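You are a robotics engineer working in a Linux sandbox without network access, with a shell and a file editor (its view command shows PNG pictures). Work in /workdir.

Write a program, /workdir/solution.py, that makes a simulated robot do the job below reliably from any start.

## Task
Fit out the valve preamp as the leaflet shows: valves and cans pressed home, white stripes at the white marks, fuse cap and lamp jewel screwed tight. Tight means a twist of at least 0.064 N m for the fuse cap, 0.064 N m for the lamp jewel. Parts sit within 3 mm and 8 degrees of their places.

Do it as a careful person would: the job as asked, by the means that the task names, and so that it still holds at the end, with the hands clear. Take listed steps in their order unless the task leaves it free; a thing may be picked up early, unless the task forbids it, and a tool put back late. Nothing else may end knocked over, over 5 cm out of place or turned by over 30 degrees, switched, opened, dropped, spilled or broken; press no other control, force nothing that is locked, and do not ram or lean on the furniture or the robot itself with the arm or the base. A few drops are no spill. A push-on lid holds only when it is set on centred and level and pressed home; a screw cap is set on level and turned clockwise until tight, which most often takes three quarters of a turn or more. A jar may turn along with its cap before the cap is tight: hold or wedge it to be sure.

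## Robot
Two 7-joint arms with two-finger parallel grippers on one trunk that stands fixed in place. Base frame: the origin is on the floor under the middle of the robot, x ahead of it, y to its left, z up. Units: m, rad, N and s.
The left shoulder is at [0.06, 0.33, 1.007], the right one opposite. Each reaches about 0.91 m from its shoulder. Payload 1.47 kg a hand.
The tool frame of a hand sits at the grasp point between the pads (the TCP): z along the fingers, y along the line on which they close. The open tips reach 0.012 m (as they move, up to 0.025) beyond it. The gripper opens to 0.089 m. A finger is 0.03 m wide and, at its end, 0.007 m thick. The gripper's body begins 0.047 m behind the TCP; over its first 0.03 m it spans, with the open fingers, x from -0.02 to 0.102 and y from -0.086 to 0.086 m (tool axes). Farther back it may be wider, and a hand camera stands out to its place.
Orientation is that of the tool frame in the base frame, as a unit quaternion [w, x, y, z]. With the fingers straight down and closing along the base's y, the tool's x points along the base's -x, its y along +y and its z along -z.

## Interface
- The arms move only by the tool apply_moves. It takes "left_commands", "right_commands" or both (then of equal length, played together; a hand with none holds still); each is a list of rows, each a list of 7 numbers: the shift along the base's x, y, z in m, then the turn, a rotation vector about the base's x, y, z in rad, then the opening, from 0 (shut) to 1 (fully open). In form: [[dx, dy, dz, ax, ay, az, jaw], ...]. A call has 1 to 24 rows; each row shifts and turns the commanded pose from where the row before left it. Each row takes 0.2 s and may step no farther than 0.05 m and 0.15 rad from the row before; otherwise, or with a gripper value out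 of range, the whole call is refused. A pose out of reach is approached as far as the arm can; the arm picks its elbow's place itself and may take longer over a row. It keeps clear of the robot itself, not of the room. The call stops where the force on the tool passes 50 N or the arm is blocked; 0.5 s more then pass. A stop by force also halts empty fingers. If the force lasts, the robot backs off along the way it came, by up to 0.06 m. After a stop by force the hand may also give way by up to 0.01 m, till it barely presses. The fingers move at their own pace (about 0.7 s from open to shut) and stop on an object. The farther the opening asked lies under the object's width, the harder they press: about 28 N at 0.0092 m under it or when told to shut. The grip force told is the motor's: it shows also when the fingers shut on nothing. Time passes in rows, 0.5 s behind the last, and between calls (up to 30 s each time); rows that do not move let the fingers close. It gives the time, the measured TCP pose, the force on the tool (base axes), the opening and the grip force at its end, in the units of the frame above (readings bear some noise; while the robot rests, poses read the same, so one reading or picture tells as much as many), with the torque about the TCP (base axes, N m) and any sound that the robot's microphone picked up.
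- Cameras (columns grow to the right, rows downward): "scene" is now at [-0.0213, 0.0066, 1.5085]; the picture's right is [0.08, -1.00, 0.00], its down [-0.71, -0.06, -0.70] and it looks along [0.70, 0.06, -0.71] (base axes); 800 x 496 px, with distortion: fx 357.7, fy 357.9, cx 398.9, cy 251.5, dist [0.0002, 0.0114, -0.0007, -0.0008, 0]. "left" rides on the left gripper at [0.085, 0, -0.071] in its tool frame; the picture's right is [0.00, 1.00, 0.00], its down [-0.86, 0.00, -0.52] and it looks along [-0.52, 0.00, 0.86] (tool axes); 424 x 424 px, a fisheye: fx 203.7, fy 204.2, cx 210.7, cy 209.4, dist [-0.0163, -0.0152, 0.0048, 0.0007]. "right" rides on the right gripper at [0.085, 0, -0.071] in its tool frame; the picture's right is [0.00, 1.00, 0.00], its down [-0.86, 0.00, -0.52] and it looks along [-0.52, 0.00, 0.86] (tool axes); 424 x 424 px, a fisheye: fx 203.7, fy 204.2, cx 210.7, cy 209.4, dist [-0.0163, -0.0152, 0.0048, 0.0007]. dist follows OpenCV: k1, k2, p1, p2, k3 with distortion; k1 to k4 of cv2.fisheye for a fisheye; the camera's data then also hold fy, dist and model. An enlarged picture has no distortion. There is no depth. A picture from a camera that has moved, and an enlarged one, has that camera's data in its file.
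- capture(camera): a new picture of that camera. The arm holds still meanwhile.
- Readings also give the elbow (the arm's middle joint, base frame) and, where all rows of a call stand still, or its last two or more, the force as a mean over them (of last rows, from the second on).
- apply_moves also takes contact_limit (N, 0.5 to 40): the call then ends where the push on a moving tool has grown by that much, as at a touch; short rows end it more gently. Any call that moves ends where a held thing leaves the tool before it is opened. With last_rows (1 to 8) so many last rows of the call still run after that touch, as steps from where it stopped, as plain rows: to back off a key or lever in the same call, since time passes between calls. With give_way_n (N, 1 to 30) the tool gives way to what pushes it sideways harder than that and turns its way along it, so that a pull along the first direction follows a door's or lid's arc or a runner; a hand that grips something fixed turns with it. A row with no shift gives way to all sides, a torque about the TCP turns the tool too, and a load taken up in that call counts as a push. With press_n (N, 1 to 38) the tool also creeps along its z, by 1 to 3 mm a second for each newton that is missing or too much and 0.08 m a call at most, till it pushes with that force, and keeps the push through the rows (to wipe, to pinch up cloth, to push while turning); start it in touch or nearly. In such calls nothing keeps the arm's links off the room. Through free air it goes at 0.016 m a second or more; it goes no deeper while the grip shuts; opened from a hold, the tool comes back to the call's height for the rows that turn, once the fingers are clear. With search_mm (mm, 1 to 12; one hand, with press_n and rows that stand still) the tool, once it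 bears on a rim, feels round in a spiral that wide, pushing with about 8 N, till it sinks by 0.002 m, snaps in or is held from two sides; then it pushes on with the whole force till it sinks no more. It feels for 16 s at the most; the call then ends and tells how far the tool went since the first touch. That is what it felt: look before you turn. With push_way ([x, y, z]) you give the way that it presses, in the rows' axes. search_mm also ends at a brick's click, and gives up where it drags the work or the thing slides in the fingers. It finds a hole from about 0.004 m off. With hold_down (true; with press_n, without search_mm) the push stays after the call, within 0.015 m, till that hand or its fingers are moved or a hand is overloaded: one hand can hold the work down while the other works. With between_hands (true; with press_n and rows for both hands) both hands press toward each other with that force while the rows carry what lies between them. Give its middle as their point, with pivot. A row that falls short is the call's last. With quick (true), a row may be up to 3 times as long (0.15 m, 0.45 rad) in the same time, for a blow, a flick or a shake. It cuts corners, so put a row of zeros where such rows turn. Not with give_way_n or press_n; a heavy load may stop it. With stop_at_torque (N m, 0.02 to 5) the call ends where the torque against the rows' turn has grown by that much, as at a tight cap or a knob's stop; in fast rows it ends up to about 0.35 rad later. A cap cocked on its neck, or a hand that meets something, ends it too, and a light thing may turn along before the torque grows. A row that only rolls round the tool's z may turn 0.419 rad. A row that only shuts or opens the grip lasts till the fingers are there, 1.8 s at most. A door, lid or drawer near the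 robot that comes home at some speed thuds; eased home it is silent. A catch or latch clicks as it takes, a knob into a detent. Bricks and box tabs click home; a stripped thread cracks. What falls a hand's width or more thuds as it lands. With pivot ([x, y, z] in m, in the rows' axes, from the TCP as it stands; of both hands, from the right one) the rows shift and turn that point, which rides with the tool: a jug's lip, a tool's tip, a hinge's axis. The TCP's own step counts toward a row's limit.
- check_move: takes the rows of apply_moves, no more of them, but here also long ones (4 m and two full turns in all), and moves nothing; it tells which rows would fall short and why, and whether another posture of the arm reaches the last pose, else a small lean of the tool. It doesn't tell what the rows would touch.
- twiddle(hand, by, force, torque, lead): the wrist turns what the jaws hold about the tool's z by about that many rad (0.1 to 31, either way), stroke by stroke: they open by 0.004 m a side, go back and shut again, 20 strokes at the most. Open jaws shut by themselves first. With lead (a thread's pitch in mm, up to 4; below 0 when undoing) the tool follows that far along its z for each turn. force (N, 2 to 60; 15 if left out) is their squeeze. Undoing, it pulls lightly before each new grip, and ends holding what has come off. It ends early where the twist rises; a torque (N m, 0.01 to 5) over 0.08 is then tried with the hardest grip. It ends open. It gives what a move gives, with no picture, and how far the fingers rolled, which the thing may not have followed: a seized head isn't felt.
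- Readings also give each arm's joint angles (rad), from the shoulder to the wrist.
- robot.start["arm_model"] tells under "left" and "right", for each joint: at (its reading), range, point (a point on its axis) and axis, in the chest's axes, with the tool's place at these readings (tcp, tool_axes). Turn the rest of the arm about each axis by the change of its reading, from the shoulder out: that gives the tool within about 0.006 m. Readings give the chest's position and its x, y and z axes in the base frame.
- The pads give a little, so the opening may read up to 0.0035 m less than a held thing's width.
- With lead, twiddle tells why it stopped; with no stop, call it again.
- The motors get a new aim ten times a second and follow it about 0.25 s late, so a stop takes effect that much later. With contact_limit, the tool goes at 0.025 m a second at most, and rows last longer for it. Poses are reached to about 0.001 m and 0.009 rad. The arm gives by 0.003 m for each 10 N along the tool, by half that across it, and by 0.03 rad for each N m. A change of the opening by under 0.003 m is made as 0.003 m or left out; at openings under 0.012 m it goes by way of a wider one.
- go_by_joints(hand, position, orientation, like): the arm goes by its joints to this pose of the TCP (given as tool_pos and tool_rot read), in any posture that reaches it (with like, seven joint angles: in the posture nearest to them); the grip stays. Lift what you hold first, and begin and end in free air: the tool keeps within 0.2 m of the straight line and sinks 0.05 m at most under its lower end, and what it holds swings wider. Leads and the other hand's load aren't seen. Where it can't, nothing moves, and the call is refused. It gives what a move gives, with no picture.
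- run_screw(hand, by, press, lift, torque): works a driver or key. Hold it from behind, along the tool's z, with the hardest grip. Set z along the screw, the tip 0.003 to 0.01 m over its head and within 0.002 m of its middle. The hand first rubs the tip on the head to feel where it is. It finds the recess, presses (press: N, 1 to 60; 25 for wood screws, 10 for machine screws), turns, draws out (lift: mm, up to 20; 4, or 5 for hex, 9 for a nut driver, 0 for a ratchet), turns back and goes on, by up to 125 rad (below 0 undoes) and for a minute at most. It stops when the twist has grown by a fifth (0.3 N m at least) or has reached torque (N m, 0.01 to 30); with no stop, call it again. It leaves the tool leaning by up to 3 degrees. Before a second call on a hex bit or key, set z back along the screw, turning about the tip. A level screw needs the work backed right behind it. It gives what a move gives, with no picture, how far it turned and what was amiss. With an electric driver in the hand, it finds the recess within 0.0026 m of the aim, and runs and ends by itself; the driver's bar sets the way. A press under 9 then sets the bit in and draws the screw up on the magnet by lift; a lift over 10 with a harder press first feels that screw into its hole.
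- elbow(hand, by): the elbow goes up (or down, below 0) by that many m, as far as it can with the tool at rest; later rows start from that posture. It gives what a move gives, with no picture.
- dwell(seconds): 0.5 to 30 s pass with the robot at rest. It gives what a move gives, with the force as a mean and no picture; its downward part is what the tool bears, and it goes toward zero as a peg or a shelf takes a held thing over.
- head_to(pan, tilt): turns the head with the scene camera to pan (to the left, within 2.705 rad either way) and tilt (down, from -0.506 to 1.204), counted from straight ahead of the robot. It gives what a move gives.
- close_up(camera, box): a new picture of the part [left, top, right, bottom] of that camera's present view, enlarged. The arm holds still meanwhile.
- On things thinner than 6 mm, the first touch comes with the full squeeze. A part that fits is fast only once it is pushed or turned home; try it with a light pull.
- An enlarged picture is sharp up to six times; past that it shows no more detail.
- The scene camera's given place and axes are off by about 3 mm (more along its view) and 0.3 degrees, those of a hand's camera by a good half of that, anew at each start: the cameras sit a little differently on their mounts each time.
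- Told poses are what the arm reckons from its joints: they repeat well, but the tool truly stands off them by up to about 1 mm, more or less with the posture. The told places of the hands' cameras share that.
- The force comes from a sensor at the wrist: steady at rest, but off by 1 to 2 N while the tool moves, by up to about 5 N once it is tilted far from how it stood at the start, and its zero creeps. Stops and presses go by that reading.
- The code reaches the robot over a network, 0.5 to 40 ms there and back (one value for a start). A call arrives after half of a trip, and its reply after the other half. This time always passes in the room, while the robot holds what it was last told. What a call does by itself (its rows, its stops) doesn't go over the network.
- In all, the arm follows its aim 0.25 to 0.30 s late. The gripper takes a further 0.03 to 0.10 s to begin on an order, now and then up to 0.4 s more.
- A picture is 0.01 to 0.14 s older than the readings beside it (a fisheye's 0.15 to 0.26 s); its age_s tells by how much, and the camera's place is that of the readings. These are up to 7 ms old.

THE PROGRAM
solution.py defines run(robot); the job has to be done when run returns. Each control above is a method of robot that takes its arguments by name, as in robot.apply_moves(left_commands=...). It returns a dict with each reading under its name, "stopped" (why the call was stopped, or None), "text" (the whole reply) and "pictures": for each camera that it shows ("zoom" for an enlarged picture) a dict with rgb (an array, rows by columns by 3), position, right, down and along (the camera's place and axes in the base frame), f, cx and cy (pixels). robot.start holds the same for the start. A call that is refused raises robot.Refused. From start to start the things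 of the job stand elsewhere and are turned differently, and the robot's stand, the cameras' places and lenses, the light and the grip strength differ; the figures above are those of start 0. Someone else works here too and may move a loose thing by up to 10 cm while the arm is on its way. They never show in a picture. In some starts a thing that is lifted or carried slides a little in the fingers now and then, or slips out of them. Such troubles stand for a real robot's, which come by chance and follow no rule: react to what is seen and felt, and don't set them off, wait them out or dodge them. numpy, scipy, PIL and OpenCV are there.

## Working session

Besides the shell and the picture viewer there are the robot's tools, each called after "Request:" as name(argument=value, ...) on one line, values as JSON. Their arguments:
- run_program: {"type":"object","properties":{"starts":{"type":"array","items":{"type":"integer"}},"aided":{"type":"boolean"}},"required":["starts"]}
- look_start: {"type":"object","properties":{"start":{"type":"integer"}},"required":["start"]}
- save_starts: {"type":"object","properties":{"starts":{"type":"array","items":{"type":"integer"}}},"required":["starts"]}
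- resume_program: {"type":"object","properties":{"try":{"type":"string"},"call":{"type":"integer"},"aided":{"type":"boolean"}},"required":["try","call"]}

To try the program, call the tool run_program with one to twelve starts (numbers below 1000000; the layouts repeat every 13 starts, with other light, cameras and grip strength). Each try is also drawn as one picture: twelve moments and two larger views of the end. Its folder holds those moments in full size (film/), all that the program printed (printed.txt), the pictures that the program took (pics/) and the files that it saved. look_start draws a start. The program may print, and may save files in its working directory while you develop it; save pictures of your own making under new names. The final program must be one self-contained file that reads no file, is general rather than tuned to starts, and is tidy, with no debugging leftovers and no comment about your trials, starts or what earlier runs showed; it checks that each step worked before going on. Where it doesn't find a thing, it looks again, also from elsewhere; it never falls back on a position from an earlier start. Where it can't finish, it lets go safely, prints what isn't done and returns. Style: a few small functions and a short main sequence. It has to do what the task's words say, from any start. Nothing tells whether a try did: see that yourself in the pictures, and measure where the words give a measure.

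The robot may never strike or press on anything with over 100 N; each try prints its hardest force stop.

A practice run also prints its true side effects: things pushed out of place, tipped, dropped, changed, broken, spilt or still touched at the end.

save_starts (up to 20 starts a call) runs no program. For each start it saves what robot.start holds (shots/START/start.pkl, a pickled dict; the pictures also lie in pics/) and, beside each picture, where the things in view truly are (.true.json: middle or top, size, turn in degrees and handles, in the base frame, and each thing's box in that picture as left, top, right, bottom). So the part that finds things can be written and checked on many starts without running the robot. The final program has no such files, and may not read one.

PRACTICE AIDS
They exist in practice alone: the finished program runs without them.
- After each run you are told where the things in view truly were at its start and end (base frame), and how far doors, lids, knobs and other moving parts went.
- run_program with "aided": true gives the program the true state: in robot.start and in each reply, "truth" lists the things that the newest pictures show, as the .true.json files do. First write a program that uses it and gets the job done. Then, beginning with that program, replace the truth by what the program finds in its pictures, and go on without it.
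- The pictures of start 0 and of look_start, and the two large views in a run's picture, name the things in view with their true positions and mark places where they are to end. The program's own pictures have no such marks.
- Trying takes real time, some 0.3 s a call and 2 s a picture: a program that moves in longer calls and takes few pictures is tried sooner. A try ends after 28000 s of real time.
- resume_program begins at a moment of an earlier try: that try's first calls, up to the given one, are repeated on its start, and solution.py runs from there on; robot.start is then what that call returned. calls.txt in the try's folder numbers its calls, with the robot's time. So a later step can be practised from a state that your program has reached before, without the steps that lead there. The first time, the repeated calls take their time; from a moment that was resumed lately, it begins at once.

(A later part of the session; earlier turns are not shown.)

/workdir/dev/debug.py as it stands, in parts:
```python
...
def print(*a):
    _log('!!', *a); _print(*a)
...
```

Request:
run_program(starts=[300,301,302,303,304,305,306,307,308,309,310,311], aided=false)

```text
start 300: the program ran to its end; ended at 1175 s after 776 calls; force stops 0; side effects: none; picture: runs/050_start300/film.png
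truly, at the start (base frame, m): valve preamp middle [0.811, 0.031, 0.797], turned -91.0 degrees; output valve middle [0.728, 0.343, 0.799], turned -52.0 degrees; rectifier valve middle [0.707, 0.274, 0.789], turned -157.0 degrees; small valve middle [0.644, 0.293, 0.782], turned -107.0 degrees; small valve middle [0.664, 0.362, 0.782], turned -107.0 degrees; small valve middle [0.607, 0.379, 0.782], turned -107.0 degrees; shield can middle [0.693, -0.159, 0.772], turned -103.0 degrees; shield can middle [0.623, -0.22, 0.772], turned -111.0 degrees; shield can middle [0.648, -0.093, 0.772], turned -101.0 degrees; fuse cap middle [0.693, -0.229, 0.753], turned -115.0 degrees; lamp jewel middle [0.551, -0.168, 0.752], turned -108.0 degrees; door lever middle [0.339, 0.522, 1.021], turned to -0.0 degrees (shut 0.0, open 40.0); valve holder middle [0.658, 0.326, 0.75], turned -107.0 degrees; short block middle [0.567, -0.572, 0.755], turned -92.0 degrees; short block middle [0.569, -0.5, 0.755], turned -88.0 degrees; short block middle [0.566, -0.644, 0.755], turned -94.0 degrees
truly, at the end (base frame, m): valve preamp middle [0.81, 0.031, 0.797], turned -91.0 degrees; output valve middle [0.852, 0.13, 0.851], turned -92.0 degrees; rectifier valve middle [0.851, 0.052, 0.84], turned -92.0 degrees; small valve middle [0.776, 0.037, 0.827], turned -126.0 degrees; small valve middle [0.778, 0.151, 0.827], turned -134.0 degrees; small valve middle [0.777, 0.094, 0.827], turned -141.0 degrees; shield can middle [0.778, 0.151, 0.828], turned -84.0 degrees; shield can middle [0.777, 0.094, 0.828], turned -2.0 degrees; shield can middle [0.776, 0.037, 0.828], turned -106.0 degrees; fuse cap middle [0.774, -0.084, 0.82], turned -66.0 degrees; lamp jewel middle [0.775, -0.024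, 0.812], turned -117.0 degrees; door lever middle [0.339, 0.522, 1.021], turned to -0.0 degrees (shut 0.0, open 40.0); door middle [0.05, 0.522, 0.999], turned to 0.0 degrees (shut 0.0, open 100.0); tall block middle [0.57, -0.282, 0.78], turned -94.0 degrees; short block middle [0.563, -0.356, 0.755], turned -86.0 degrees; short block middle [0.563, -0.428, 0.755], turned -91.0 degrees
truly, parts that move: door lever turns from 0 (shut) to 40 (open) degrees: -0 at the start, -0 to -0 on the way, -0 at the end; door turns from 0 (shut) to 100 (open) degrees: 0 at the start, 0 to 0 on the way, 0 at the end
fuse cap: it does not go onto its thread
fuse cap: it has been put back
Done.

start 301: the program ran to its end; ended at 1056 s after 680 calls; force stops 0; side effects: none; picture: runs/050_start301/film.png
truly, at the start (base frame, m): valve preamp middle [0.809, 0.005, 0.797], turned -100.0 degrees; output valve middle [0.72, 0.312, 0.799], turned -55.0 degrees; rectifier valve middle [0.695, 0.245, 0.789], turned -160.0 degrees; small valve middle [0.633, 0.268, 0.782], turned -110.0 degrees; small valve middle [0.658, 0.335, 0.782], turned -110.0 degrees; small valve middle [0.602, 0.356, 0.782], turned -110.0 degrees; shield can middle [0.755, -0.194, 0.772], turned -66.0 degrees; shield can middle [0.651, -0.143, 0.772], turned -80.0 degrees; shield can middle [0.589, -0.072, 0.772], turned -85.0 degrees; fuse cap middle [0.656, 0.021, 0.753], turned -80.0 degrees; lamp jewel middle [0.583, -0.221, 0.752], turned -108.0 degrees; door lever middle [0.339, 0.522, 1.021], turned to -0.0 degrees (shut 0.0, open 40.0); valve holder middle [0.649, 0.3, 0.75], turned -110.0 degrees; tall block middle [0.57, -0.282, 0.78], turned -93.0 degrees; door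 middle [0.05, 0.522, 0.999], turned to 0.0 degrees (shut 0.0, open 100.0)
truly, at the end (base frame, m): valve preamp middle [0.808, 0.005, 0.797], turned -100.0 degrees; output valve middle [0.866, 0.096, 0.85], turned -101.0 degrees; rectifier valve middle [0.853, 0.019, 0.84], turned -99.0 degrees; small valve middle [0.776, 0.017, 0.827], turned -127.0 degrees; small valve middle [0.796, 0.129, 0.827], turned -141.0 degrees; small valve middle [0.786, 0.073, 0.827], turned -145.0 degrees; shield can middle [0.796, 0.129, 0.828], turned -11.0 degrees; shield can middle [0.786, 0.073, 0.828], turned -58.0 degrees; shield can middle [0.776, 0.017, 0.828], turned -100.0 degrees; fuse cap middle [0.755, -0.102, 0.82], turned -113.0 degrees; lamp jewel middle [0.765, -0.043, 0.812], turned -77.0 degrees; door lever middle [0.339, 0.522, 1.021], turned to -0.0 degrees (shut 0.0, open 40.0); door middle [0.05, 0.522, 0.999], turned to 0.0 degrees (shut 0.0, open 100.0); tall block middle [0.57, -0.282, 0.78], turned -93.0 degrees; short block middle [0.563, -0.356, 0.755], turned -86.0 degrees; short block middle [0.563, -0.428, 0.755], turned -91.0 degrees
truly, parts that move: door lever turns from 0 (shut) to 40 (open) degrees: -0 at the start, -0 to -0 on the way, -0 at the end; door turns from 0 (shut) to 100 (open) degrees: 0 at the start, 0 to 0 on the way, 0 at the end
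Done.

start 302: the program ran to its end; ended at 1133 s after 731 calls; force stops 0; side effects: none; picture: runs/050_start302/film.png
truly, at the start (base frame, m): valve preamp middle [0.782, -0.044, 0.797], turned -91.0 degrees; output valve middle [0.717, 0.312, 0.799], turned 0.0 degrees; rectifier valve middle [0.758, 0.254, 0.789], turned -105.0 degrees; small valve middle [0.705, 0.215, 0.782], turned -55.0 degrees; small valve middle [0.663, 0.274, 0.782], turned -55.0 degrees; small valve middle [0.614, 0.239, 0.782], turned -55.0 degrees; shield can middle [0.661, -0.159, 0.772], turned -92.0 degrees; shield can middle [0.631, -0.226, 0.772], turned -109.0 degrees; shield can middle [0.626, 0.007, 0.772], turned -89.0 degrees; fuse cap middle [0.661, -0.078, 0.753], turned -56.0 degrees; lamp jewel middle [0.583, -0.162, 0.752], turned -85.0 degrees; tall block middle [0.57, -0.282, 0.78], turned -94.0 degrees; tall block middle [0.643, -0.282, 0.78], turned -87.0 degrees; door lever middle [0.339, 0.522, 1.021], turned to -0.0 degrees (shut 0.0, open 40.0); short block middle [0.563, -0.356, 0.755], turned -86.0 degrees; extra tall block middle [0.727, -0.278, 0.792], turned -94.0 degrees
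truly, at the end (base frame, m): valve preamp middle [0.781, -0.044, 0.797], turned -92.0 degrees; output valve middle [0.825, 0.055, 0.85], turned -92.0 degrees; rectifier valve middle [0.823, -0.023, 0.84], turned -90.0 degrees; small valve middle [0.748, -0.037, 0.827], turned -67.0 degrees; small valve middle [0.751, 0.077, 0.827], turned -74.0 degrees; small valve middle [0.75, 0.02, 0.827], turned -64.0 degrees; shield can middle [0.751, 0.077, 0.828], turned -44.0 degrees; shield can middle [0.749, 0.02, 0.828], turned 12.0 degrees; shield can middle [0.748, -0.037, 0.828], turned -107.0 degrees; fuse cap middle [0.744, -0.158, 0.82], turned -35.0 degrees; lamp jewel middle [0.746, -0.098, 0.812], turned -95.0 degrees; door lever middle [0.339, 0.522, 1.021], turned to -0.0 degrees (shut 0.0, open 40.0); door middle [0.05, 0.522, 0.999], turned to 0.0 degrees (shut 0.0, open 100.0); tall block middle [0.57, -0.282, 0.78], turned -94.0 degrees; short block middle [0.563, -0.356, 0.755], turned -86.0 degrees; short block middle [0.563, -0.428, 0.755], turned -91.0 degrees
truly, parts that move: door lever turns from 0 (shut) to 40 (open) degrees: -0 at the start, -0 to -0 on the way, -0 at the end; door turns from 0 (shut) to 100 (open) degrees: 0 at the start, 0 to 0 on the way, 0 at the end
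red can: it was hemmed in and has been set aside
Done.

start 303: the program ran to its end; ended at 1027 s after 659 calls; force stops 0; side effects: none; picture: runs/050_start303/film.png
truly, at the start (base frame, m): valve preamp middle [0.797, -0.038, 0.797], turned -100.0 degrees; output valve middle [0.708, 0.28, 0.799], turned -65.0 degrees; rectifier valve middle [0.672, 0.218, 0.789], turned -170.0 degrees; small valve middle [0.615, 0.251, 0.782], turned -120.0 degrees; small valve middle [0.651, 0.313, 0.782], turned -120.0 degrees; small valve middle [0.599, 0.343, 0.782], turned -120.0 degrees; shield can middle [0.554, -0.051, 0.772], turned -116.0 degrees; shield can middle [0.629, -0.162, 0.772], turned -70.0 degrees; shield can middle [0.583, 0.024, 0.772], turned -121.0 degrees; fuse cap middle [0.618, -0.075, 0.753], turned -79.0 degrees; lamp jewel middle [0.524, -0.19, 0.752], turned -85.0 degrees; tall block middle [0.57, -0.282, 0.78], turned -94.0 degrees; door lever middle [0.339, 0.522, 1.021], turned to -0.0 degrees (shut 0.0, open 40.0); tall block middle [0.643, -0.282, 0.78], turned -87.0 degrees; short block middle [0.563, -0.356, 0.755], turned -86.0 degrees; valve holder middle [0.636, 0.28, 0.75], turned -120.0 degrees
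truly, at the end (base frame, m): valve preamp middle [0.797, -0.038, 0.797], turned -100.0 degrees; output valve middle [0.855, 0.053, 0.85], turned -99.0 degrees; rectifier valve middle [0.841, -0.024, 0.84], turned -101.0 degrees; small valve middle [0.765, -0.027, 0.827], turned -139.0 degrees; small valve middle [0.785, 0.086, 0.827], turned -147.0 degrees; small valve middle [0.775, 0.029, 0.827], turned -155.0 degrees; shield can middle [0.784, 0.086, 0.828], turned -93.0 degrees; shield can middle [0.775, 0.029, 0.828], turned -35.0 degrees; shield can middle [0.765, -0.027, 0.828], turned -97.0 degrees; fuse cap middle [0.744, -0.146, 0.82], turned -109.0 degrees; lamp jewel middle [0.754, -0.087, 0.812], turned -103.0 degrees; door lever middle [0.339, 0.522, 1.021], turned to -0.0 degrees (shut 0.0, open 40.0); door middle [0.05, 0.522, 0.999], turned to 0.0 degrees (shut 0.0, open 100.0); tall block middle [0.57, -0.282, 0.78], turned -94.0 degrees; short block middle [0.563, -0.356, 0.755], turned -86.0 degrees; short block middle [0.563, -0.428, 0.755], turned -91.0 degrees
truly, parts that move: door lever turns from 0 (shut) to 40 (open) degrees: -0 at the start, -0 to -0 on the way, -0 at the end; door turns from 0 (shut) to 100 (open) degrees: 0 at the start, 0 to 0 on the way, 0 at the end
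Done.

start 304: the program ran to its end; ended at 1139 s after 749 calls; force stops 0; side effects: none; picture: runs/050_start304/film.png
truly, at the start (base frame, m): valve preamp middle [0.78, -0.035, 0.797], turned -90.0 degrees; output valve middle [0.674, 0.341, 0.799], turned -14.0 degrees; rectifier valve middle [0.699, 0.274, 0.789], turned -119.0 degrees; small valve middle [0.638, 0.251, 0.782], turned -69.0 degrees; small valve middle [0.612, 0.318, 0.782], turned -69.0 degrees; small valve middle [0.556, 0.296, 0.782], turned -69.0 degrees; shield can middle [0.613, -0.169, 0.772], turned -98.0 degrees; shield can middle [0.649, -0.225, 0.772], turned -105.0 degrees; shield can middle [0.583, -0.045, 0.772], turned -125.0 degrees; fuse cap middle [0.542, -0.146, 0.753], turned -112.0 degrees; lamp jewel middle [0.599, -0.234, 0.752], turned -121.0 degrees; door lever middle [0.339, 0.522, 1.021], turned to -0.0 degrees (shut 0.0, open 40.0); tall block middle [0.57, -0.282, 0.78], turned -94.0 degrees; valve holder middle [0.629, 0.286, 0.75], turned -69.0 degrees; tall block middle [0.643, -0.282, 0.78], turned -87.0 degrees; short block middle [0.563, -0.356, 0.755], turned -86.0 degrees
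truly, at the end (base frame, m): valve preamp middle [0.779, -0.035, 0.797], turned -90.0 degrees; output valve middle [0.819, 0.066, 0.85], turned -91.0 degrees; rectifier valve middle [0.82, -0.013, 0.84], turned -90.0 degrees; small valve middle [0.745, -0.029, 0.827], turned -75.0 degrees; small valve middle [0.745, 0.085, 0.827], turned -87.0 degrees; small valve middle [0.745, 0.028, 0.827], turned -89.0 degrees; shield can middle [0.745, 0.085, 0.828], turned -58.0 degrees; shield can middle [0.745, 0.028, 0.828], turned 12.0 degrees; shield can middle [0.745, -0.029, 0.828], turned -134.0 degrees; fuse cap middle [0.745, -0.15, 0.82], turned -130.0 degrees; lamp jewel middle [0.745, -0.09, 0.812], turned -70.0 degrees; door lever middle [0.339, 0.522, 1.021], turned to -0.0 degrees (shut 0.0, open 40.0); door middle [0.05, 0.522, 0.999], turned to 0.0 degrees (shut 0.0, open 100.0); tall block middle [0.57, -0.282, 0.78], turned -94.0 degrees; short block middle [0.563, -0.356, 0.755], turned -86.0 degrees; short block middle [0.563, -0.428, 0.755], turned -91.0 degrees
truly, parts that move: door lever turns from 0 (shut) to 40 (open) degrees: -0 at the start, -0 to -0 on the way, -0 at the end; door turns from 0 (shut) to 100 (open) degrees: 0 at the start, 0 to 0 on the way, 0 at the end
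fuse cap: it does not go onto its thread
fuse cap: it has been put back
Done.

start 305: the program ran to its end; ended at 1055 s after 676 calls; force stops 0; side effects: none; picture: runs/050_start305/film.png
truly, at the start (base frame, m): valve preamp middle [0.816, -0.027, 0.797], turned -82.0 degrees; output valve middle [0.729, 0.313, 0.799], turned -22.0 degrees; rectifier valve middle [0.745, 0.243, 0.789], turned -127.0 degrees; small valve middle [0.681, 0.228, 0.782], turned -77.0 degrees; small valve middle [0.665, 0.298, 0.782], turned -77.0 degrees; small valve middle [0.606, 0.284, 0.782], turned -77.0 degrees; shield can middle [0.654, -0.148, 0.772], turned -83.0 degrees; shield can middle [0.665, -0.23, 0.772], turned -89.0 degrees; shield can middle [0.653, -0.045, 0.772], turned -67.0 degrees; fuse cap middle [0.558, -0.032, 0.753], turned -90.0 degrees; lamp jewel middle [0.57, -0.212, 0.752], turned -92.0 degrees; door lever middle [0.339, 0.522, 1.021], turned to -0.0 degrees (shut 0.0, open 40.0); valve holder middle [0.677, 0.264, 0.75], turned -77.0 degrees; short block middle [0.567, -0.572, 0.755], turned -92.0 degrees; short block middle [0.566, -0.644, 0.755], turned -94.0 degrees; short block middle [0.569, -0.5, 0.755], turned -88.0 degrees
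truly, at the end (base frame, m): valve preamp middle [0.816, -0.027, 0.797], turned -82.0 degrees; output valve middle [0.843, 0.078, 0.85], turned -81.0 degrees; rectifier valve middle [0.854, 0.0, 0.84], turned -80.0 degrees; small valve middle [0.782, -0.026, 0.827], turned -114.0 degrees; small valve middle [0.767, 0.087, 0.827], turned -93.0 degrees; small valve middle [0.774, 0.031, 0.827], turned -90.0 degrees; shield can middle [0.767, 0.087, 0.828], turned -95.0 degrees; shield can middle [0.774, 0.031, 0.828], turned 59.0 degrees; shield can middle [0.782, -0.026, 0.828], turned -70.0 degrees; fuse cap middle [0.798, -0.146, 0.82], turned -112.0 degrees; lamp jewel middle [0.79, -0.086, 0.812], turned -80.0 degrees; door lever middle [0.339, 0.522, 1.021], turned to -0.0 degrees (shut 0.0, open 40.0); door middle [0.05, 0.522, 0.999], turned to 0.0 degrees (shut 0.0, open 100.0); tall block middle [0.57, -0.282, 0.78], turned -94.0 degrees; short block middle [0.563, -0.356, 0.755], turned -86.0 degrees; short block middle [0.563, -0.428, 0.755], turned -91.0 degrees
truly, parts that move: door lever turns from 0 (shut) to 40 (open) degrees: -0 at the start, -0 to -0 on the way, -0 at the end; door turns from 0 (shut) to 100 (open) degrees: 0 at the start, 0 to 0 on the way, 0 at the end
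Done.

start 306: the program ran to its end; ended at 1017 s after 640 calls; force stops 0; side effects: none; picture: runs/050_start306/film.png
truly, at the start (base frame, m): valve preamp middle [0.779, 0.023, 0.797], turned -88.0 degrees; output valve middle [0.708, 0.346, 0.799], turned -28.0 degrees; rectifier valve middle [0.717, 0.275, 0.789], turned -133.0 degrees; small valve middle [0.652, 0.266, 0.782], turned -83.0 degrees; small valve middle [0.642, 0.337, 0.782], turned -83.0 degrees; small valve middle [0.583, 0.329, 0.782], turned -83.0 degrees; shield can middle [0.561, -0.065, 0.772], turned -111.0 degrees; shield can middle [0.527, -0.15, 0.772], turned -90.0 degrees; shield can middle [0.588, -0.007, 0.772], turned -51.0 degrees; fuse cap middle [0.711, -0.172, 0.753], turned -58.0 degrees; lamp jewel middle [0.578, -0.202, 0.752], turned -100.0 degrees; door lever middle [0.339, 0.522, 1.021], turned to -0.0 degrees (shut 0.0, open 40.0); tall block middle [0.57, -0.282, 0.78], turned -94.0 degrees; tall block middle [0.643, -0.282, 0.78], turned -87.0 degrees; valve holder middle [0.651, 0.302, 0.75], turned -83.0 degrees; extra tall block middle [0.727, -0.278, 0.792], turned -94.0 degrees
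truly, at the end (base frame, m): valve preamp middle [0.779, 0.023, 0.797], turned -88.0 degrees; output valve middle [0.817, 0.124, 0.85], turned -89.0 degrees; rectifier valve middle [0.82, 0.046, 0.84], turned -89.0 degrees; small valve middle [0.745, 0.028, 0.827], turned -110.0 degrees; small valve middle [0.742, 0.142, 0.827], turned -103.0 degrees; small valve middle [0.744, 0.085, 0.827], turned -102.0 degrees; shield can middle [0.742, 0.142, 0.828], turned -94.0 degrees; shield can middle [0.744, 0.085, 0.828], turned -50.0 degrees; shield can middle [0.745, 0.028, 0.828], turned -60.0 degrees; fuse cap middle [0.748, -0.093, 0.82], turned -63.0 degrees; lamp jewel middle [0.747, -0.033, 0.812], turned -76.0 degrees; door lever middle [0.339, 0.522, 1.021], turned to -0.0 degrees (shut 0.0, open 40.0); door middle [0.05, 0.522, 0.999], turned to 0.0 degrees (shut 0.0, open 100.0); tall block middle [0.57, -0.282, 0.78], turned -94.0 degrees; short block middle [0.563, -0.356, 0.755], turned -86.0 degrees; short block middle [0.563, -0.428, 0.755], turned -91.0 degrees
truly, parts that move: door lever turns from 0 (shut) to 40 (open) degrees: -0 at the start, -0 to -0 on the way, -0 at the end; door turns from 0 (shut) to 100 (open) degrees: 0 at the start, 0 to 0 on the way, 0 at the end
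Done.

start 307: the program ran to its end; ended at 1112 s after 714 calls; force stops 0; side effects: none; picture: runs/050_start307/film.png
truly, at the start (base frame, m): valve preamp middle [0.798, -0.028, 0.797], turned -92.0 degrees; output valve middle [0.663, 0.352, 0.799], turned -3.0 degrees; rectifier valve middle [0.702, 0.291, 0.789], turned -108.0 degrees; small valve middle [0.646, 0.256, 0.782], turned -58.0 degrees; small valve middle [0.608, 0.316, 0.782], turned -58.0 degrees; small valve middle [0.557, 0.284, 0.782], turned -58.0 degrees; shield can middle [0.627, -0.139, 0.772], turned -84.0 degrees; shield can middle [0.641, -0.226, 0.772], turned -107.0 degrees; shield can middle [0.673, -0.042, 0.772], turned -96.0 degrees; fuse cap middle [0.565, -0.172, 0.753], turned -90.0 degrees; lamp jewel middle [0.553, -0.074, 0.752], turned -123.0 degrees; tall block middle [0.57, -0.282, 0.78], turned -94.0 degrees; door lever middle [0.339, 0.522, 1.021], turned to -0.0 degrees (shut 0.0, open 40.0); tall block middle [0.643, -0.282, 0.78], turned -87.0 degrees; short block middle [0.563, -0.356, 0.755], turned -86.0 degrees; extra tall block middle [0.727, -0.278, 0.792], turned -94.0 degrees
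truly, at the end (base frame, m): valve preamp middle [0.798, -0.028, 0.797], turned -92.0 degrees; output valve middle [0.842, 0.071, 0.85], turned -92.0 degrees; rectifier valve middle [0.84, -0.007, 0.84], turned -91.0 degrees; small valve middle [0.765, -0.021, 0.827], turned -72.0 degrees; small valve middle [0.768, 0.093, 0.827], turned -79.0 degrees; small valve middle [0.766, 0.036, 0.827], turned -79.0 degrees; shield can middle [0.768, 0.093, 0.828], turned -42.0 degrees; shield can middle [0.766, 0.036, 0.828], turned 30.0 degrees; shield can middle [0.764, -0.021, 0.828], turned -123.0 degrees; fuse cap middle [0.76, -0.142, 0.82], turned -102.0 degrees; lamp jewel middle [0.762, -0.082, 0.812], turned -146.0 degrees; door lever middle [0.339, 0.522, 1.021], turned to -0.0 degrees (shut 0.0, open 40.0); door middle [0.05, 0.522, 0.999], turned to 0.0 degrees (shut 0.0, open 100.0); tall block middle [0.57, -0.282, 0.78], turned -94.0 degrees; short block middle [0.563, -0.356, 0.755], turned -86.0 degrees; short block middle [0.563, -0.428, 0.755], turned -91.0 degrees
truly, parts that move: door lever turns from 0 (shut) to 40 (open) degrees: -0 at the start, -0 to -0 on the way, -0 at the end; door turns from 0 (shut) to 100 (open) degrees: 0 at the start, 0 to 0 on the way, 0 at the end
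Done.

start 308: the program ran to its end; ended at 1056 s after 669 calls; force stops 0; side effects: none; picture: runs/050_start308/film.png
truly, at the start (base frame, m): valve preamp middle [0.805, -0.004, 0.797], turned -86.0 degrees; output valve middle [0.736, 0.326, 0.799], turned -59.0 degrees; rectifier valve middle [0.708, 0.26, 0.789], turned -164.0 degrees; small valve middle [0.647, 0.287, 0.782], turned -114.0 degrees; small valve middle [0.676, 0.353, 0.782], turned -114.0 degrees; small valve middle [0.621, 0.377, 0.782], turned -114.0 degrees; shield can middle [0.639, -0.133, 0.772], turned -79.0 degrees; shield can middle [0.654, -0.214, 0.772], turned -78.0 degrees; shield can middle [0.635, 0.04, 0.772], turned -106.0 degrees; fuse cap middle [0.56, -0.11, 0.753], turned -69.0 degrees; lamp jewel middle [0.558, -0.175, 0.752], turned -74.0 degrees; door lever middle [0.339, 0.522, 1.021], turned to -0.0 degrees (shut 0.0, open 40.0); valve holder middle [0.665, 0.318, 0.75], turned -114.0 degrees; tall block middle [0.57, -0.282, 0.78], turned -94.0 degrees; tall block middle [0.643, -0.282, 0.78], turned -87.0 degrees
truly, at the end (base frame, m): valve preamp middle [0.805, -0.004, 0.797], turned -87.0 degrees; output valve middle [0.839, 0.098, 0.85], turned -88.0 degrees; rectifier valve middle [0.845, 0.02, 0.84], turned -88.0 degrees; small valve middle [0.771, 0.0, 0.827], turned -135.0 degrees; small valve middle [0.764, 0.114, 0.827], turned -134.0 degrees; small valve middle [0.767, 0.057, 0.827], turned -145.0 degrees; shield can middle [0.764, 0.114, 0.828], turned -37.0 degrees; shield can middle [0.767, 0.057, 0.828], turned 19.0 degrees; shield can middle [0.771, 0.0, 0.828], turned -118.0 degrees; fuse cap middle [0.778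, -0.121, 0.82], turned -87.0 degrees; lamp jewel middle [0.774, -0.061, 0.812], turned -96.0 degrees; door lever middle [0.339, 0.522, 1.021], turned to -0.0 degrees (shut 0.0, open 40.0); door middle [0.05, 0.522, 0.999], turned to 0.0 degrees (shut 0.0, open 100.0); tall block middle [0.57, -0.282, 0.78], turned -94.0 degrees; short block middle [0.563, -0.356, 0.755], turned -86.0 degrees; short block middle [0.563, -0.428, 0.755], turned -91.0 degrees
truly, parts that move: door lever turns from 0 (shut) to 40 (open) degrees: -0 at the start, -0 to -0 on the way, -0 at the end; door turns from 0 (shut) to 100 (open) degrees: 0 at the start, 0 to 0 on the way, 0 at the end
Done.

start 309: the program ran to its end; ended at 1066 s after 664 calls; force stops 0; side effects: none; picture: runs/050_start309/film.png
truly, at the start (base frame, m): valve preamp middle [0.841, -0.034, 0.797], turned -82.0 degrees; output valve middle [0.714, 0.335, 0.799], turned -38.0 degrees; rectifier valve middle [0.711, 0.263, 0.789], turned -143.0 degrees; small valve middle [0.645, 0.267, 0.782], turned -93.0 degrees; small valve middle [0.648, 0.339, 0.782], turned -93.0 degrees; small valve middle [0.588, 0.341, 0.782], turned -93.0 degrees; shield can middle [0.558, -0.041, 0.772], turned -113.0 degrees; shield can middle [0.644, -0.211, 0.772], turned -82.0 degrees; shield can middle [0.631, 0.019, 0.772], turned -99.0 degrees; fuse cap middle [0.706, 0.024, 0.753], turned -114.0 degrees; lamp jewel middle [0.579, -0.156, 0.752], turned -93.0 degrees; door lever middle [0.339, 0.522, 1.021], turned to -0.0 degrees (shut 0.0, open 40.0); door middle [0.05, 0.522, 0.999], turned to 0.0 degrees (shut 0.0, open 100.0); tall block middle [0.57, -0.282, 0.78], turned -94.0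 degrees; valve holder middle [0.651, 0.302, 0.75], turned -93.0 degrees
truly, at the end (base frame, m): valve preamp middle [0.841, -0.034, 0.797], turned -82.0 degrees; output valve middle [0.868, 0.071, 0.851], turned -81.0 degrees; rectifier valve middle [0.879, -0.007, 0.84], turned -81.0 degrees; small valve middle [0.807, -0.032, 0.827], turned -117.0 degrees; small valve middle [0.792, 0.081, 0.827], turned -113.0 degrees; small valve middle [0.799, 0.024, 0.827], turned -112.0 degrees; shield can middle [0.792, 0.081, 0.828], turned -144.0 degrees; shield can middle [0.799, 0.024, 0.828], turned 2.0 degrees; shield can middle [0.807, -0.032, 0.828], turned -109.0 degrees; fuse cap middle [0.822, -0.152, 0.82], turned -135.0 degrees; lamp jewel middle [0.815, -0.093, 0.812], turned -99.0 degrees; door lever middle [0.339, 0.522, 1.021], turned to -0.0 degrees (shut 0.0, open 40.0); door middle [0.05, 0.522, 0.999], turned to 0.0 degrees (shut 0.0, open 100.0); tall block middle [0.57, -0.282, 0.78], turned -94.0 degrees; short block middle [0.563, -0.356, 0.755], turned -86.0 degrees; short block middle [0.563, -0.428, 0.755], turned -91.0 degrees
truly, parts that move: door lever turns from 0 (shut) to 40 (open) degrees: -0 at the start, -0 to -0 on the way, -0 at the end; door turns from 0 (shut) to 100 (open) degrees: 0 at the start, 0 to 0 on the way, 0 at the end
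Done.

start 310: the program ran to its end; ended at 1170 s after 773 calls; force stops 0; side effects: none; picture: runs/050_start310/film.png
truly, at the start (base frame, m): valve preamp middle [0.816, -0.01, 0.797], turned -106.0 degrees; output valve middle [0.721, 0.342, 0.799], turned -40.0 degrees; rectifier valve middle [0.716, 0.27, 0.789], turned -145.0 degrees; small valve middle [0.65, 0.275, 0.782], turned -95.0 degrees; small valve middle [0.655, 0.347, 0.782], turned -95.0 degrees; small valve middle [0.596, 0.352, 0.782], turned -95.0 degrees; shield can middle [0.539, -0.059, 0.772], turned -89.0 degrees; shield can middle [0.711, -0.218, 0.772], turned -92.0 degrees; shield can middle [0.646, -0.046, 0.772], turned -77.0 degrees; fuse cap middle [0.661, -0.14, 0.753], turned -106.0 degrees; lamp jewel middle [0.565, -0.192, 0.752], turned -92.0 degrees; door lever middle [0.339, 0.522, 1.021], turned to -0.0 degrees (shut 0.0, open 40.0); tall block middle [0.57, -0.282, 0.78], turned -94.0 degrees; valve holder middle [0.657, 0.311, 0.75], turned -95.0 degrees; door middle [0.05, 0.522, 0.999], turned to 0.0 degrees (shut 0.0, open 100.0); tall block middle [0.643, -0.282, 0.78], turned -87.0 degrees
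truly, at the end (base frame, m): valve preamp middle [0.816, -0.01, 0.797], turned -106.0 degrees; output valve middle [0.882, 0.075, 0.851], turned -105.0 degrees; rectifier valve middle [0.861, 0.0, 0.84], turned -107.0 degrees; small valve middle [0.785, 0.005, 0.827], turned -114.0 degrees; small valve middle [0.816, 0.115, 0.827], turned -128.0 degrees; small valve middle [0.801, 0.06, 0.827], turned -133.0 degrees; shield can middle [0.816, 0.115, 0.828], turned -75.0 degrees; shield can middle [0.8, 0.06, 0.828], turned -2.0 degrees; shield can middle [0.785, 0.005, 0.828], turned -54.0 degrees; fuse cap middle [0.751, -0.111, 0.82], turned -136.0 degrees; lamp jewel middle [0.768, -0.053, 0.812], turned -106.0 degrees; door lever middle [0.339, 0.522, 1.021], turned to -0.0 degrees (shut 0.0, open 40.0); door middle [0.05, 0.522, 0.999], turned to 0.0 degrees (shut 0.0, open 100.0); tall block middle [0.57, -0.282, 0.78], turned -94.0 degrees; short block middle [0.563, -0.356, 0.755], turned -86.0 degrees; short block middle [0.563, -0.428, 0.755], turned -91.0 degrees
truly, parts that move: door lever turns from 0 (shut) to 40 (open) degrees: -0 at the start, -0 to -0 on the way, -0 at the end; door turns from 0 (shut) to 100 (open) degrees: 0 at the start, 0 to 0 on the way, 0 at the end
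Done.

start 311: the program ran to its end; ended at 1108 s after 717 calls; force stops 0; side effects: none; picture: runs/050_start311/film.png
truly, at the start (base frame, m): valve preamp middle [0.817, -0.034, 0.797], turned -91.0 degrees; output valve middle [0.735, 0.286, 0.799], turned -40.0 degrees; rectifier valve middle [0.73, 0.215, 0.789], turned -145.0 degrees; small valve middle [0.664, 0.22, 0.782], turned -95.0 degrees; small valve middle [0.67, 0.292, 0.782], turned -95.0 degrees; small valve middle [0.61, 0.296, 0.782], turned -95.0 degrees; shield can middle [0.653, -0.134, 0.772], turned -94.0 degrees; shield can middle [0.612, -0.215, 0.772], turned -77.0 degrees; shield can middle [0.649, -0.035, 0.772], turned -103.0 degrees; fuse cap middle [0.551, -0.111, 0.753], turned -115.0 degrees; lamp jewel middle [0.698, -0.158, 0.752], turned -78.0 degrees; tall block middle [0.57, -0.282, 0.78], turned -94.0 degrees; door lever middle [0.339, 0.522, 1.021], turned to -0.0 degrees (shut 0.0, open 40.0); valve holder middle [0.671, 0.255, 0.75], turned -95.0 degrees; tall block middle [0.643, -0.282, 0.78], turned -87.0 degrees; short block middle [0.563, -0.356, 0.755], turned -86.0 degrees
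truly, at the end (base frame, m): valve preamp middle [0.816, -0.034, 0.797], turned -92.0 degrees; output valve middle [0.86, 0.065, 0.85], turned -92.0 degrees; rectifier valve middle [0.858, -0.013, 0.84], turned -93.0 degrees; small valve middle [0.783, -0.027, 0.827], turned -115.0 degrees; small valve middle [0.786, 0.087, 0.827], turned -114.0 degrees; small valve middle [0.784, 0.03, 0.827], turned -114.0 degrees; shield can middle [0.786, 0.087, 0.828], turned -73.0 degrees; shield can middle [0.784, 0.03, 0.828], turned 21.0 degrees; shield can middle [0.783, -0.027, 0.828], turned -112.0 degrees; fuse cap middle [0.779, -0.148, 0.82], turned -150.0 degrees; lamp jewel middle [0.781, -0.088, 0.812], turned -74.0 degrees; door lever middle [0.339, 0.522, 1.021], turned to -0.0 degrees (shut 0.0, open 40.0); door middle [0.05, 0.522, 0.999], turned to 0.0 degrees (shut 0.0, open 100.0); tall block middle [0.57, -0.282, 0.78], turned -94.0 degrees; short block middle [0.563, -0.356, 0.755], turned -86.0 degrees; short block middle [0.563, -0.428, 0.755], turned -91.0 degrees
truly, parts that move: door lever turns from 0 (shut) to 40 (open) degrees: -0 at the start, -0 to -0 on the way, -0 at the end; door turns from 0 (shut) to 100 (open) degrees: 0 at the start, 0 to 0 on the way, 0 at the end
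Done.
```

View /workdir/runs/050_start300/film.png

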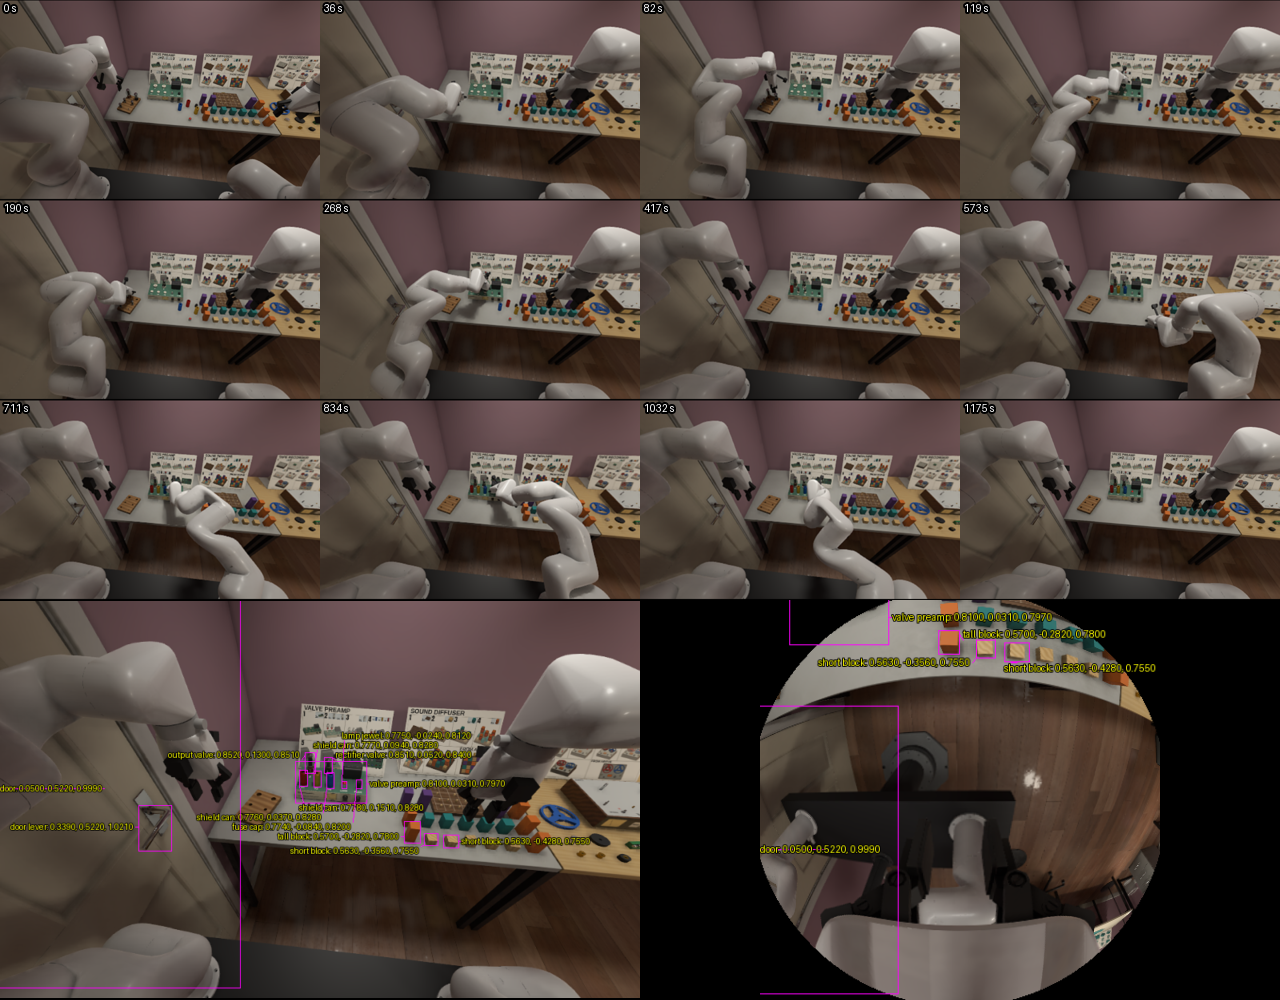

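```bash
cd /workdir && ls runs/050_start300 && ls runs/050_start300/pics | tail -40 && tail -170 runs/050_start300/calls.txt | cut -c1-200 | head -110; cat dev/debug.py
```

```text
calls.txt
film
film.png
pics
printed.txt
solution.py
472_zoom.json
472_zoom.png
476_zoom.json
476_zoom.png
483_zoom.json
483_zoom.png
484_zoom.json
484_zoom.png
500_zoom.json
500_zoom.png
507_zoom.json
507_zoom.png
511_zoom.json
511_zoom.png
520_zoom.json
520_zoom.png
521_zoom.json
521_zoom.png
656_zoom.json
656_zoom.png
667_zoom.json
667_zoom.png
671_zoom.json
671_zoom.png
680_zoom.json
680_zoom.png
681_zoom.json
681_zoom.png
693_zoom.json
693_zoom.png
709_zoom.json
709_zoom.png
720_zoom.json
720_zoom.png
725_zoom.json
725_zoom.png
733_zoom.json
733_zoom.png
734_zoom.json
734_zoom.png
607 861.4 s go_by_joints
608 862.4 s go_by_joints
609 863.6 s go_by_joints
610 865.5 s apply_moves
611 866.5 s dwell
612 866.5 s close_up
613 867.6 s apply_moves
614 870.4 s apply_moves
615 871.4 s dwell
616 871.4 s close_up
617 873.1 s apply_moves
618 874.1 s apply_moves
619 875.6 s apply_moves
620 876.9 s go_by_joints
621 877.9 s go_by_joints
622 879.7 s go_by_joints
623 880.7 s dwell
624 880.7 s close_up
625 880.9 s close_up
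626 882.6 s apply_moves
627 883.7 s apply_moves
628 885.0 s apply_moves
629 885.8 s apply_moves
630 886.5 s apply_moves
631 888.1 s apply_moves
632 890.1 s apply_moves
633 891.2 s go_by_joints
634 892.5 s go_by_joints
635 893.6 s go_by_joints
636 894.6 s dwell
637 894.6 s close_up
638 896.5 s apply_moves
639 897.6 s apply_moves
640 898.4 s apply_moves
641 899.2 s apply_moves
642 899.9 s apply_moves
643 900.7 s apply_moves
644 901.5 s apply_moves
645 902.2 s apply_moves
646 903.0 s apply_moves
647 904.5 s apply_moves
648 905.7 s apply_moves
649 907.3 s apply_moves
650 908.6 s go_by_joints
651 909.9 s go_by_joints
652 911.7 s go_by_joints
653 911.7 s close_up
654 914.7 s apply_moves
655 916.4 s go_by_joints
656 917.3 s go_by_joints
657 918.3 s go_by_joints
658 919.2 s go_by_joints
659 920.2 s go_by_joints
660 921.2 s go_by_joints
661 922.4 s go_by_joints
662 923.5 s apply_moves
663 924.5 s dwell
664 924.5 s close_up
665 925.4 s apply_moves
666 928.2 s apply_moves
667 929.2 s dwell
668 929.2 s close_up
669 930.8 s apply_moves
670 931.8 s apply_moves
671 933.3 s apply_moves
672 934.7 s go_by_joints
673 935.7 s go_by_joints
674 936.7 s go_by_joints
675 937.7 s dwell
676 937.7 s close_up
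677 937.9 s close_up
678 939.5 s apply_moves
679 940.7 s apply_moves
680 942.5 s apply_moves
681 943.3 s apply_moves
682 944.0 s apply_moves
683 944.8 s apply_moves
684 945.5 s apply_moves
685 947.7 s apply_moves
686 948.5 s apply_moves
687 952.5 s apply_moves
688 955.2 s apply_moves
689 956.0 s apply_moves
690 960.0 s apply_moves
691 962.8 s apply_moves
692 963.6 s apply_moves
693 967.5 s apply_moves
694 970.3 s apply_moves
695 971.1 s apply_moves
696 975.2 s apply_moves
697 978.0 s apply_moves
698 978.8 s apply_moves
699 982.9 s apply_moves
700 985.9 s apply_moves
701 986.6 s apply_moves
702 990.6 s apply_moves
703 993.4 s apply_moves
704 994.1 s apply_moves
705 998.1 s apply_moves
706 1000.9 s apply_moves
707 1001.6 s apply_moves
708 1005.6 s apply_moves
709 1008.4 s apply_moves
710 1009.1 s apply_moves
711 1013.1 s apply_moves
712 1015.9 s apply_moves
713 1016.6 s apply_moves
714 1021.0 s apply_moves
715 1023.8 s apply_moves
716 1024.5 s apply_moves


# ======== development logging (not part of the final program)
import pickle as _pickle, functools as _ft, traceback as _tb
np.set_printoptions(precision=4, suppress=True, linewidth=200)
_D = {'truth': None, 'stack': [], 'part': None, 'bench': None, 'clock': 0}
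_print = print
def _log(*a):
    with open('log.txt', 'a') as f:
        _print('%6.1f' % _D['clock'], *a, file=f)
def print(*a):
    _log('!!', *a); _print(*a)
def _mm(v): return None if v is None else np.round(1000 * np.asarray(v), 1)
_TN = {'rectifier': 'rectifier valve', 'valve V1': 'small valve', 'valve V2': 'small valve', 'valve V3': 'small valve',
       'red can': 'shield can', 'blue can': 'shield can', 'yellow can': 'shield can'}
def _true(name, near):
    T = [t for t in _D['truth'] or [] if t['name'] == _TN.get(name, name)]
    return min(T, key=lambda t: np.linalg.norm(np.array(t['centre'][:2]) - near[:2])) if T else None
def _vs(part, foot):
    t = _true(part.name, foot)
    return '' if t is None else 'TRUE-is %s tilt %s yaw %s' % (_mm(np.r_[t['centre'][:2], t['foot_top_z'][0]] - foot), t['tilt'], t['yaw'])

class _Robot:
    def __init__(self, robot): self._r, self.start, self.Refused, self.n = robot, robot.start, robot.Refused, 0
    def __getattr__(self, name):
        def call(**k):
            try:
                r = getattr(self._r, name)(**k)
            except self.Refused as e:
                _log('   REFUSED', name, str(e)[:150]); raise
            self.n += 1
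            _D['clock'] = r.get('clock', _D['clock'])
            if 'left_elbow' in r and self.n > 6 and r['left_elbow'][1] > _D.get('elbow', 0.345): _D['elbow'] = r['left_elbow'][1] + .003; _log('   ELBOW', '/'.join(_D['stack'][-2:]), r['left_elbow'], r['left_tool_pos'], r['left_joint angles'])
            if r.get('truth'):
                for t in r['truth']:
                    if 'block' in t['name'] or 'leaflet' in t['name']:
                        c = np.array(t['centre']); seen = _D.setdefault('blocks', [])
                        q = next((q for q in seen if q[0] == t['name'] and np.linalg.norm(q[1] - c) < .025), None)
                        if q is None: seen.append([t['name'], c])
                        elif np.linalg.norm(q[1] - c) > .0012: _log('!! MOVED', q, c); q[1] = c
                _D['truth'] = r['truth']
            if name == 'close_up':
                _D['zoom'] = r['pictures']['zoom']
                if k['camera'] == 'scene': _keep(_D['zoom'])
            side = k.get('hand') or ('left' if 'left_commands' in k else 'right')
            if r.get('stopped'): _log('   STOP', '/'.join(_D['stack'][-2:]), r['stopped'][:70], r[side + '_tool_pos'], r[side + '_ft_force'], r[side + '_moment'], r[side + '_width'])
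            for line in r['text'].split('\n'):
                if any(w in line for w in ('snap', 'thud', 'crack', 'click', 'clink', 'heard', 'sound')): _log('   SOUND', line[:120])
            if name == 'go_by_joints' and np.abs(np.array(k['like']) - r[side + '_joint angles']).max() > 0.15:
                _log('   UNLIKE', np.round(k['like'], 2), r[side + '_joint angles'])
            if name == 'apply_moves' and _D['stack'][-1:] and _D['stack'][-1] in ('press', 'relax', 'plug', 'screw', 'is_fast', 'screw_down', 'is_tight', 'regrip'):
                h = _D['hand']
                _log('      ', _D['stack'][-1], 'z %.1f' % (1000 * r[side + '_tool_pos'][2]), np.round(r[side + '_ft_force'], 1), 'Mz', r[side + '_moment'][2], 'w', r[side + '_width'],
                     'az %.0f' % np.degrees(Rotation.from_quat(np.roll(r[side + '_tool_rot'], -1)).as_euler('ZYX')[0]))
            return r
        return call

def _keep(picture, hand=None):
    small = {k: v for k, v in picture.items() if k not in ('edges', 'hsv')}
    small['rgb'] = cv2.imencode('.png', picture['rgb'])[1]
    reply = {'truth': _D['truth']}
    if hand: reply.update(side=hand.side, pos=hand.pos, rot=hand.rot.as_quat(), width=hand.width)
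    b = _D['bench']
    with open('shots.pkl', 'ab') as f:
        _pickle.dump(dict(label='/'.join([x for x in _D['stack'] if x != 'photo'][-2:]), picture=small, reply=reply, part=_D['part'] and _D['part'].name, clock=_D['clock'],
                          foot=_D['part'] and _D['part'].foot, amp=b and b.amp, offset=b and b.scene_offset), f)

def _wrap(name, after=None, before=None, owner=None):
    old = getattr(owner, name) if owner else globals()[name]
    def new(*a, **k):
        if before: before(*a, **k)
        _D['stack'].append(name)
        try:
            r = old(*a, **k)
            if after: after(r, *a, **k)
        finally:
            _D['stack'].pop()
        return r
    setattr(owner, name, new) if owner else globals().__setitem__(name, new)

def _fit_before(bench, part):
    _D['part'], _D['bench'], _D['elbow'] = part, bench, 0.345; _log('==', part.name, 'call', bench.robot.n)
def _grip_after(r, *a):
    _D['hand'] = r[0][0]; _log('  grip', r[0][0].side, np.degrees(r[0][1:]).round(), '' if r[1] is None else ('!! ASIDE', r[1]))
def _held_after(r, hand, part):
    fr = hand.rot * tool_frame(0, part.tilt).inv(); g = hand.pos + hand.rot.apply(part.kind.pad); t = _true(part.name, g)
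    _log('  held', None if r is None else np.round([1000 * r[0][0], 1000 * r[0][2], -57.3 * r[1].as_rotvec()[1], -57.3 * r[1].as_rotvec()[0]], 1), 'score %.2f' % _D['score'], 'w', hand.width,
         t and ('TRUE', _mm(fr.inv().apply(t['centre'] - g) - (part.height / 2 - part.kind.hold) * UP), 'tilt', t['tilt'], 'yaw-amp', round(t['yaw'] - np.degrees(_D['bench'].amp[2]))))
def _stripe_after(r, picture, foot):
    t = _true(_D['part'].name, foot); _log('  stripe', r and round(np.degrees(wrap(r)), 1), t and ('TRUE', round(np.degrees(wrap(np.radians(t['yaw'] - 90))))))
def _survey_after(r, b):
    _log('  survey amp', b.amp, 'holder', b.holder, [(p.name.split()[0], None if p.foot is None else _mm(p.foot[:2]).round().tolist()) for p in b.parts if p.paint and not p.fitted])
_wrap('photo', lambda r, hand, *a: _keep(r, hand))
_wrap('locate', lambda r, *a, **k: _D.update(score=r[1], moved=r[0] - a[2]))
_wrap('fit_part', lambda r, pic, kind, g, reach: 'find_part' in _D['stack'] or 'spot_seat' in _D['stack'] or _log('  ', _D['stack'][-3], 'fit', 'score %.2f' % _D['score'], _mm(_D['moved'][:2]), _vs(_D['part'], g if r is None else r)))
_wrap('camera_mount', lambda r, h: _log('mount', _mm(r), _D['score']))
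_wrap('spot_seat', lambda r, *a: _log('  seat score %.2f' % _D['score'], _mm(_D['moved'][:2])))
_wrap('spot_held', _held_after); _wrap('find_stripe', _stripe_after)
_wrap('has_slid', lambda r, *a: r and _log('!! slid'))
_wrap('fit', None, _fit_before); _wrap('plan', _grip_after)
_wrap('sweep', lambda r, *a: _log('  sweep', np.degrees(r).round(), 'tilt', round(np.degrees(a[3]))), owner=Room)
_wrap('survey', _survey_after, owner=Bench); _wrap('align', lambda r, b: _log('align', _mm(b.scene_offset), _D['score']), owner=Bench)
for _n in ('spot', 'take', 'face_mark', 'turn_in_place', 'bring', 'press', 'relax', 'is_fast', 'plug', 'screw', 'drop_in', 'let_go', 'set_down', 'find_part', 'carry', 'regrip'): _wrap(_n)
_wrap('glide', lambda r, h, pos, rot: _log('!! GLIDE', h.side, pos, h.joints), owner=Hand)
_wrap('is_tight', lambda r, *a: _log('  tight', r)); _wrap('screw_down', lambda r, *a: _log('  turns', round(r[0] / 2 / np.pi, 2), r[1]))
_run = run
def run(robot):
    try:
        _run(_Robot(robot))
    except Exception:
        _log(_tb.format_exc()); raise
    _log('END')
_wrap('spot_stripe', lambda r, h, p: p.fitted and _log('  socket score %.2f' % _D['score'], _mm(_D['moved'][:2])))
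```

```bash
cd /workdir && ls dev && cat dev/only0.py; grep -n close_up runs/050_start300/calls.txt | tail -14; grep -n close_up runs/050_start304/calls.txt | tail -14; python3 - <<'E'
from PIL import Image
import glob
for s in (300,304):
    fs=sorted(glob.glob(f'runs/050_start{s}/pics/*_zoom.png'))[-11:]
    print(fs)
    W=Image.new('RGB',(6*300,2*300))
    for i,f in enumerate(fs):
        W.paste(Image.open(f).convert('RGB').resize((300,300)),((i%6)*300,(i//6)*300))
    W.save(f'tmp/cap{s}.png')
a,b=Image.open('tmp/cap300.png'),Image.open('tmp/cap304.png')
W=Image.new('RGB',(1800,1200));W.paste(a,(0,0));W.paste(b,(0,600));W.save('tmp/caps.png')
E
```

```text
an.py
cal.py
debug.py
ds.py
e1.py
e2.py
e3.py
e4.py
e5.py
e6.py
e7.py
e8.py
e9.py
env.py
exp_key.py
exp_key2.py
f1.py
fp.py
g1.py
gain.py
held2.py
held3.py
held4.py
held5.py
held_ds.py
held_eval.py
held_view.py
inject.py
j6.py
l.sh
last.sh
lay.py
lib0.py
mc.py
mk.sh
mont.py
off.py
only0.py
only2.py
p.sh
plan2.py
plan_test.py
prof.py
prof2.py
s1.py
s2.py
s3.py
s4.py
s5.py
s6.py
s7.py
see_truth.py
sh.py
st1.py
t_sock.py
t_start.py
t_start2.py
t_start3.py
tl.py
tot.py
trav.py
trav2.py
trav3.py
travel_test.py
view.py
x_screw.py


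_insist = insist
def insist(bench, name, step):
    if name == 'rectifier': return False
    return _insist(bench, name, step)
_swing = Hand.swing
def swing(self, pos, rot, like):
    P = [self.links(j) for j in np.linspace(self.joints, like, 15)]
    if self.side == 'left': _log('  swing', self.joints, 'maxy %.3f' % max(max(t[1] + .086, p[3:6, 1].max() + .06) for t, a, p in P), pos)
    _swing(self, pos, rot, like)
Hand.swing = swing
464:464 572.0 s close_up
472:472 579.9 s close_up
473:473 580.0 s close_up
601:601 852.6 s close_up
612:612 866.5 s close_up
616:616 871.4 s close_up
624:624 880.7 s close_up
625:625 880.9 s close_up
637:637 894.6 s close_up
653:653 911.7 s close_up
664:664 924.5 s close_up
668:668 929.2 s close_up
676:676 937.7 s close_up
677:677 937.9 s close_up
510:510 623.0 s close_up
519:519 632.3 s close_up
520:520 632.4 s close_up
626:626 880.5 s close_up
633:633 890.1 s close_up
637:637 894.7 s close_up
644:644 901.6 s close_up
645:645 901.8 s close_up
654:654 912.6 s close_up
668:668 927.8 s close_up
675:675 937.1 s close_up
679:679 941.8 s close_up
686:686 948.4 s close_up
687:687 948.7 s close_up
['runs/050_start300/pics/656_zoom.png', 'runs/050_start300/pics/667_zoom.png', 'runs/050_start300/pics/671_zoom.png', 'runs/050_start300/pics/680_zoom.png', 'runs/050_start300/pics/681_zoom.png', 'runs/050_start300/pics/693_zoom.png', 'runs/050_start300/pics/709_zoom.png', 'runs/050_start300/pics/720_zoom.png', 'runs/050_start300/pics/725_zoom.png', 'runs/050_start300/pics/733_zoom.png', 'runs/050_start300/pics/734_zoom.png']
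['runs/050_start304/pics/683_zoom.png', 'runs/050_start304/pics/690_zoom.png', 'runs/050_start304/pics/694_zoom.png', 'runs/050_start304/pics/701_zoom.png', 'runs/050_start304/pics/702_zoom.png', 'runs/050_start304/pics/711_zoom.png', 'runs/050_start304/pics/726_zoom.png', 'runs/050_start304/pics/733_zoom.png', 'runs/050_start304/pics/737_zoom.png', 'runs/050_start304/pics/744_zoom.png', 'runs/050_start304/pics/745_zoom.png']
```

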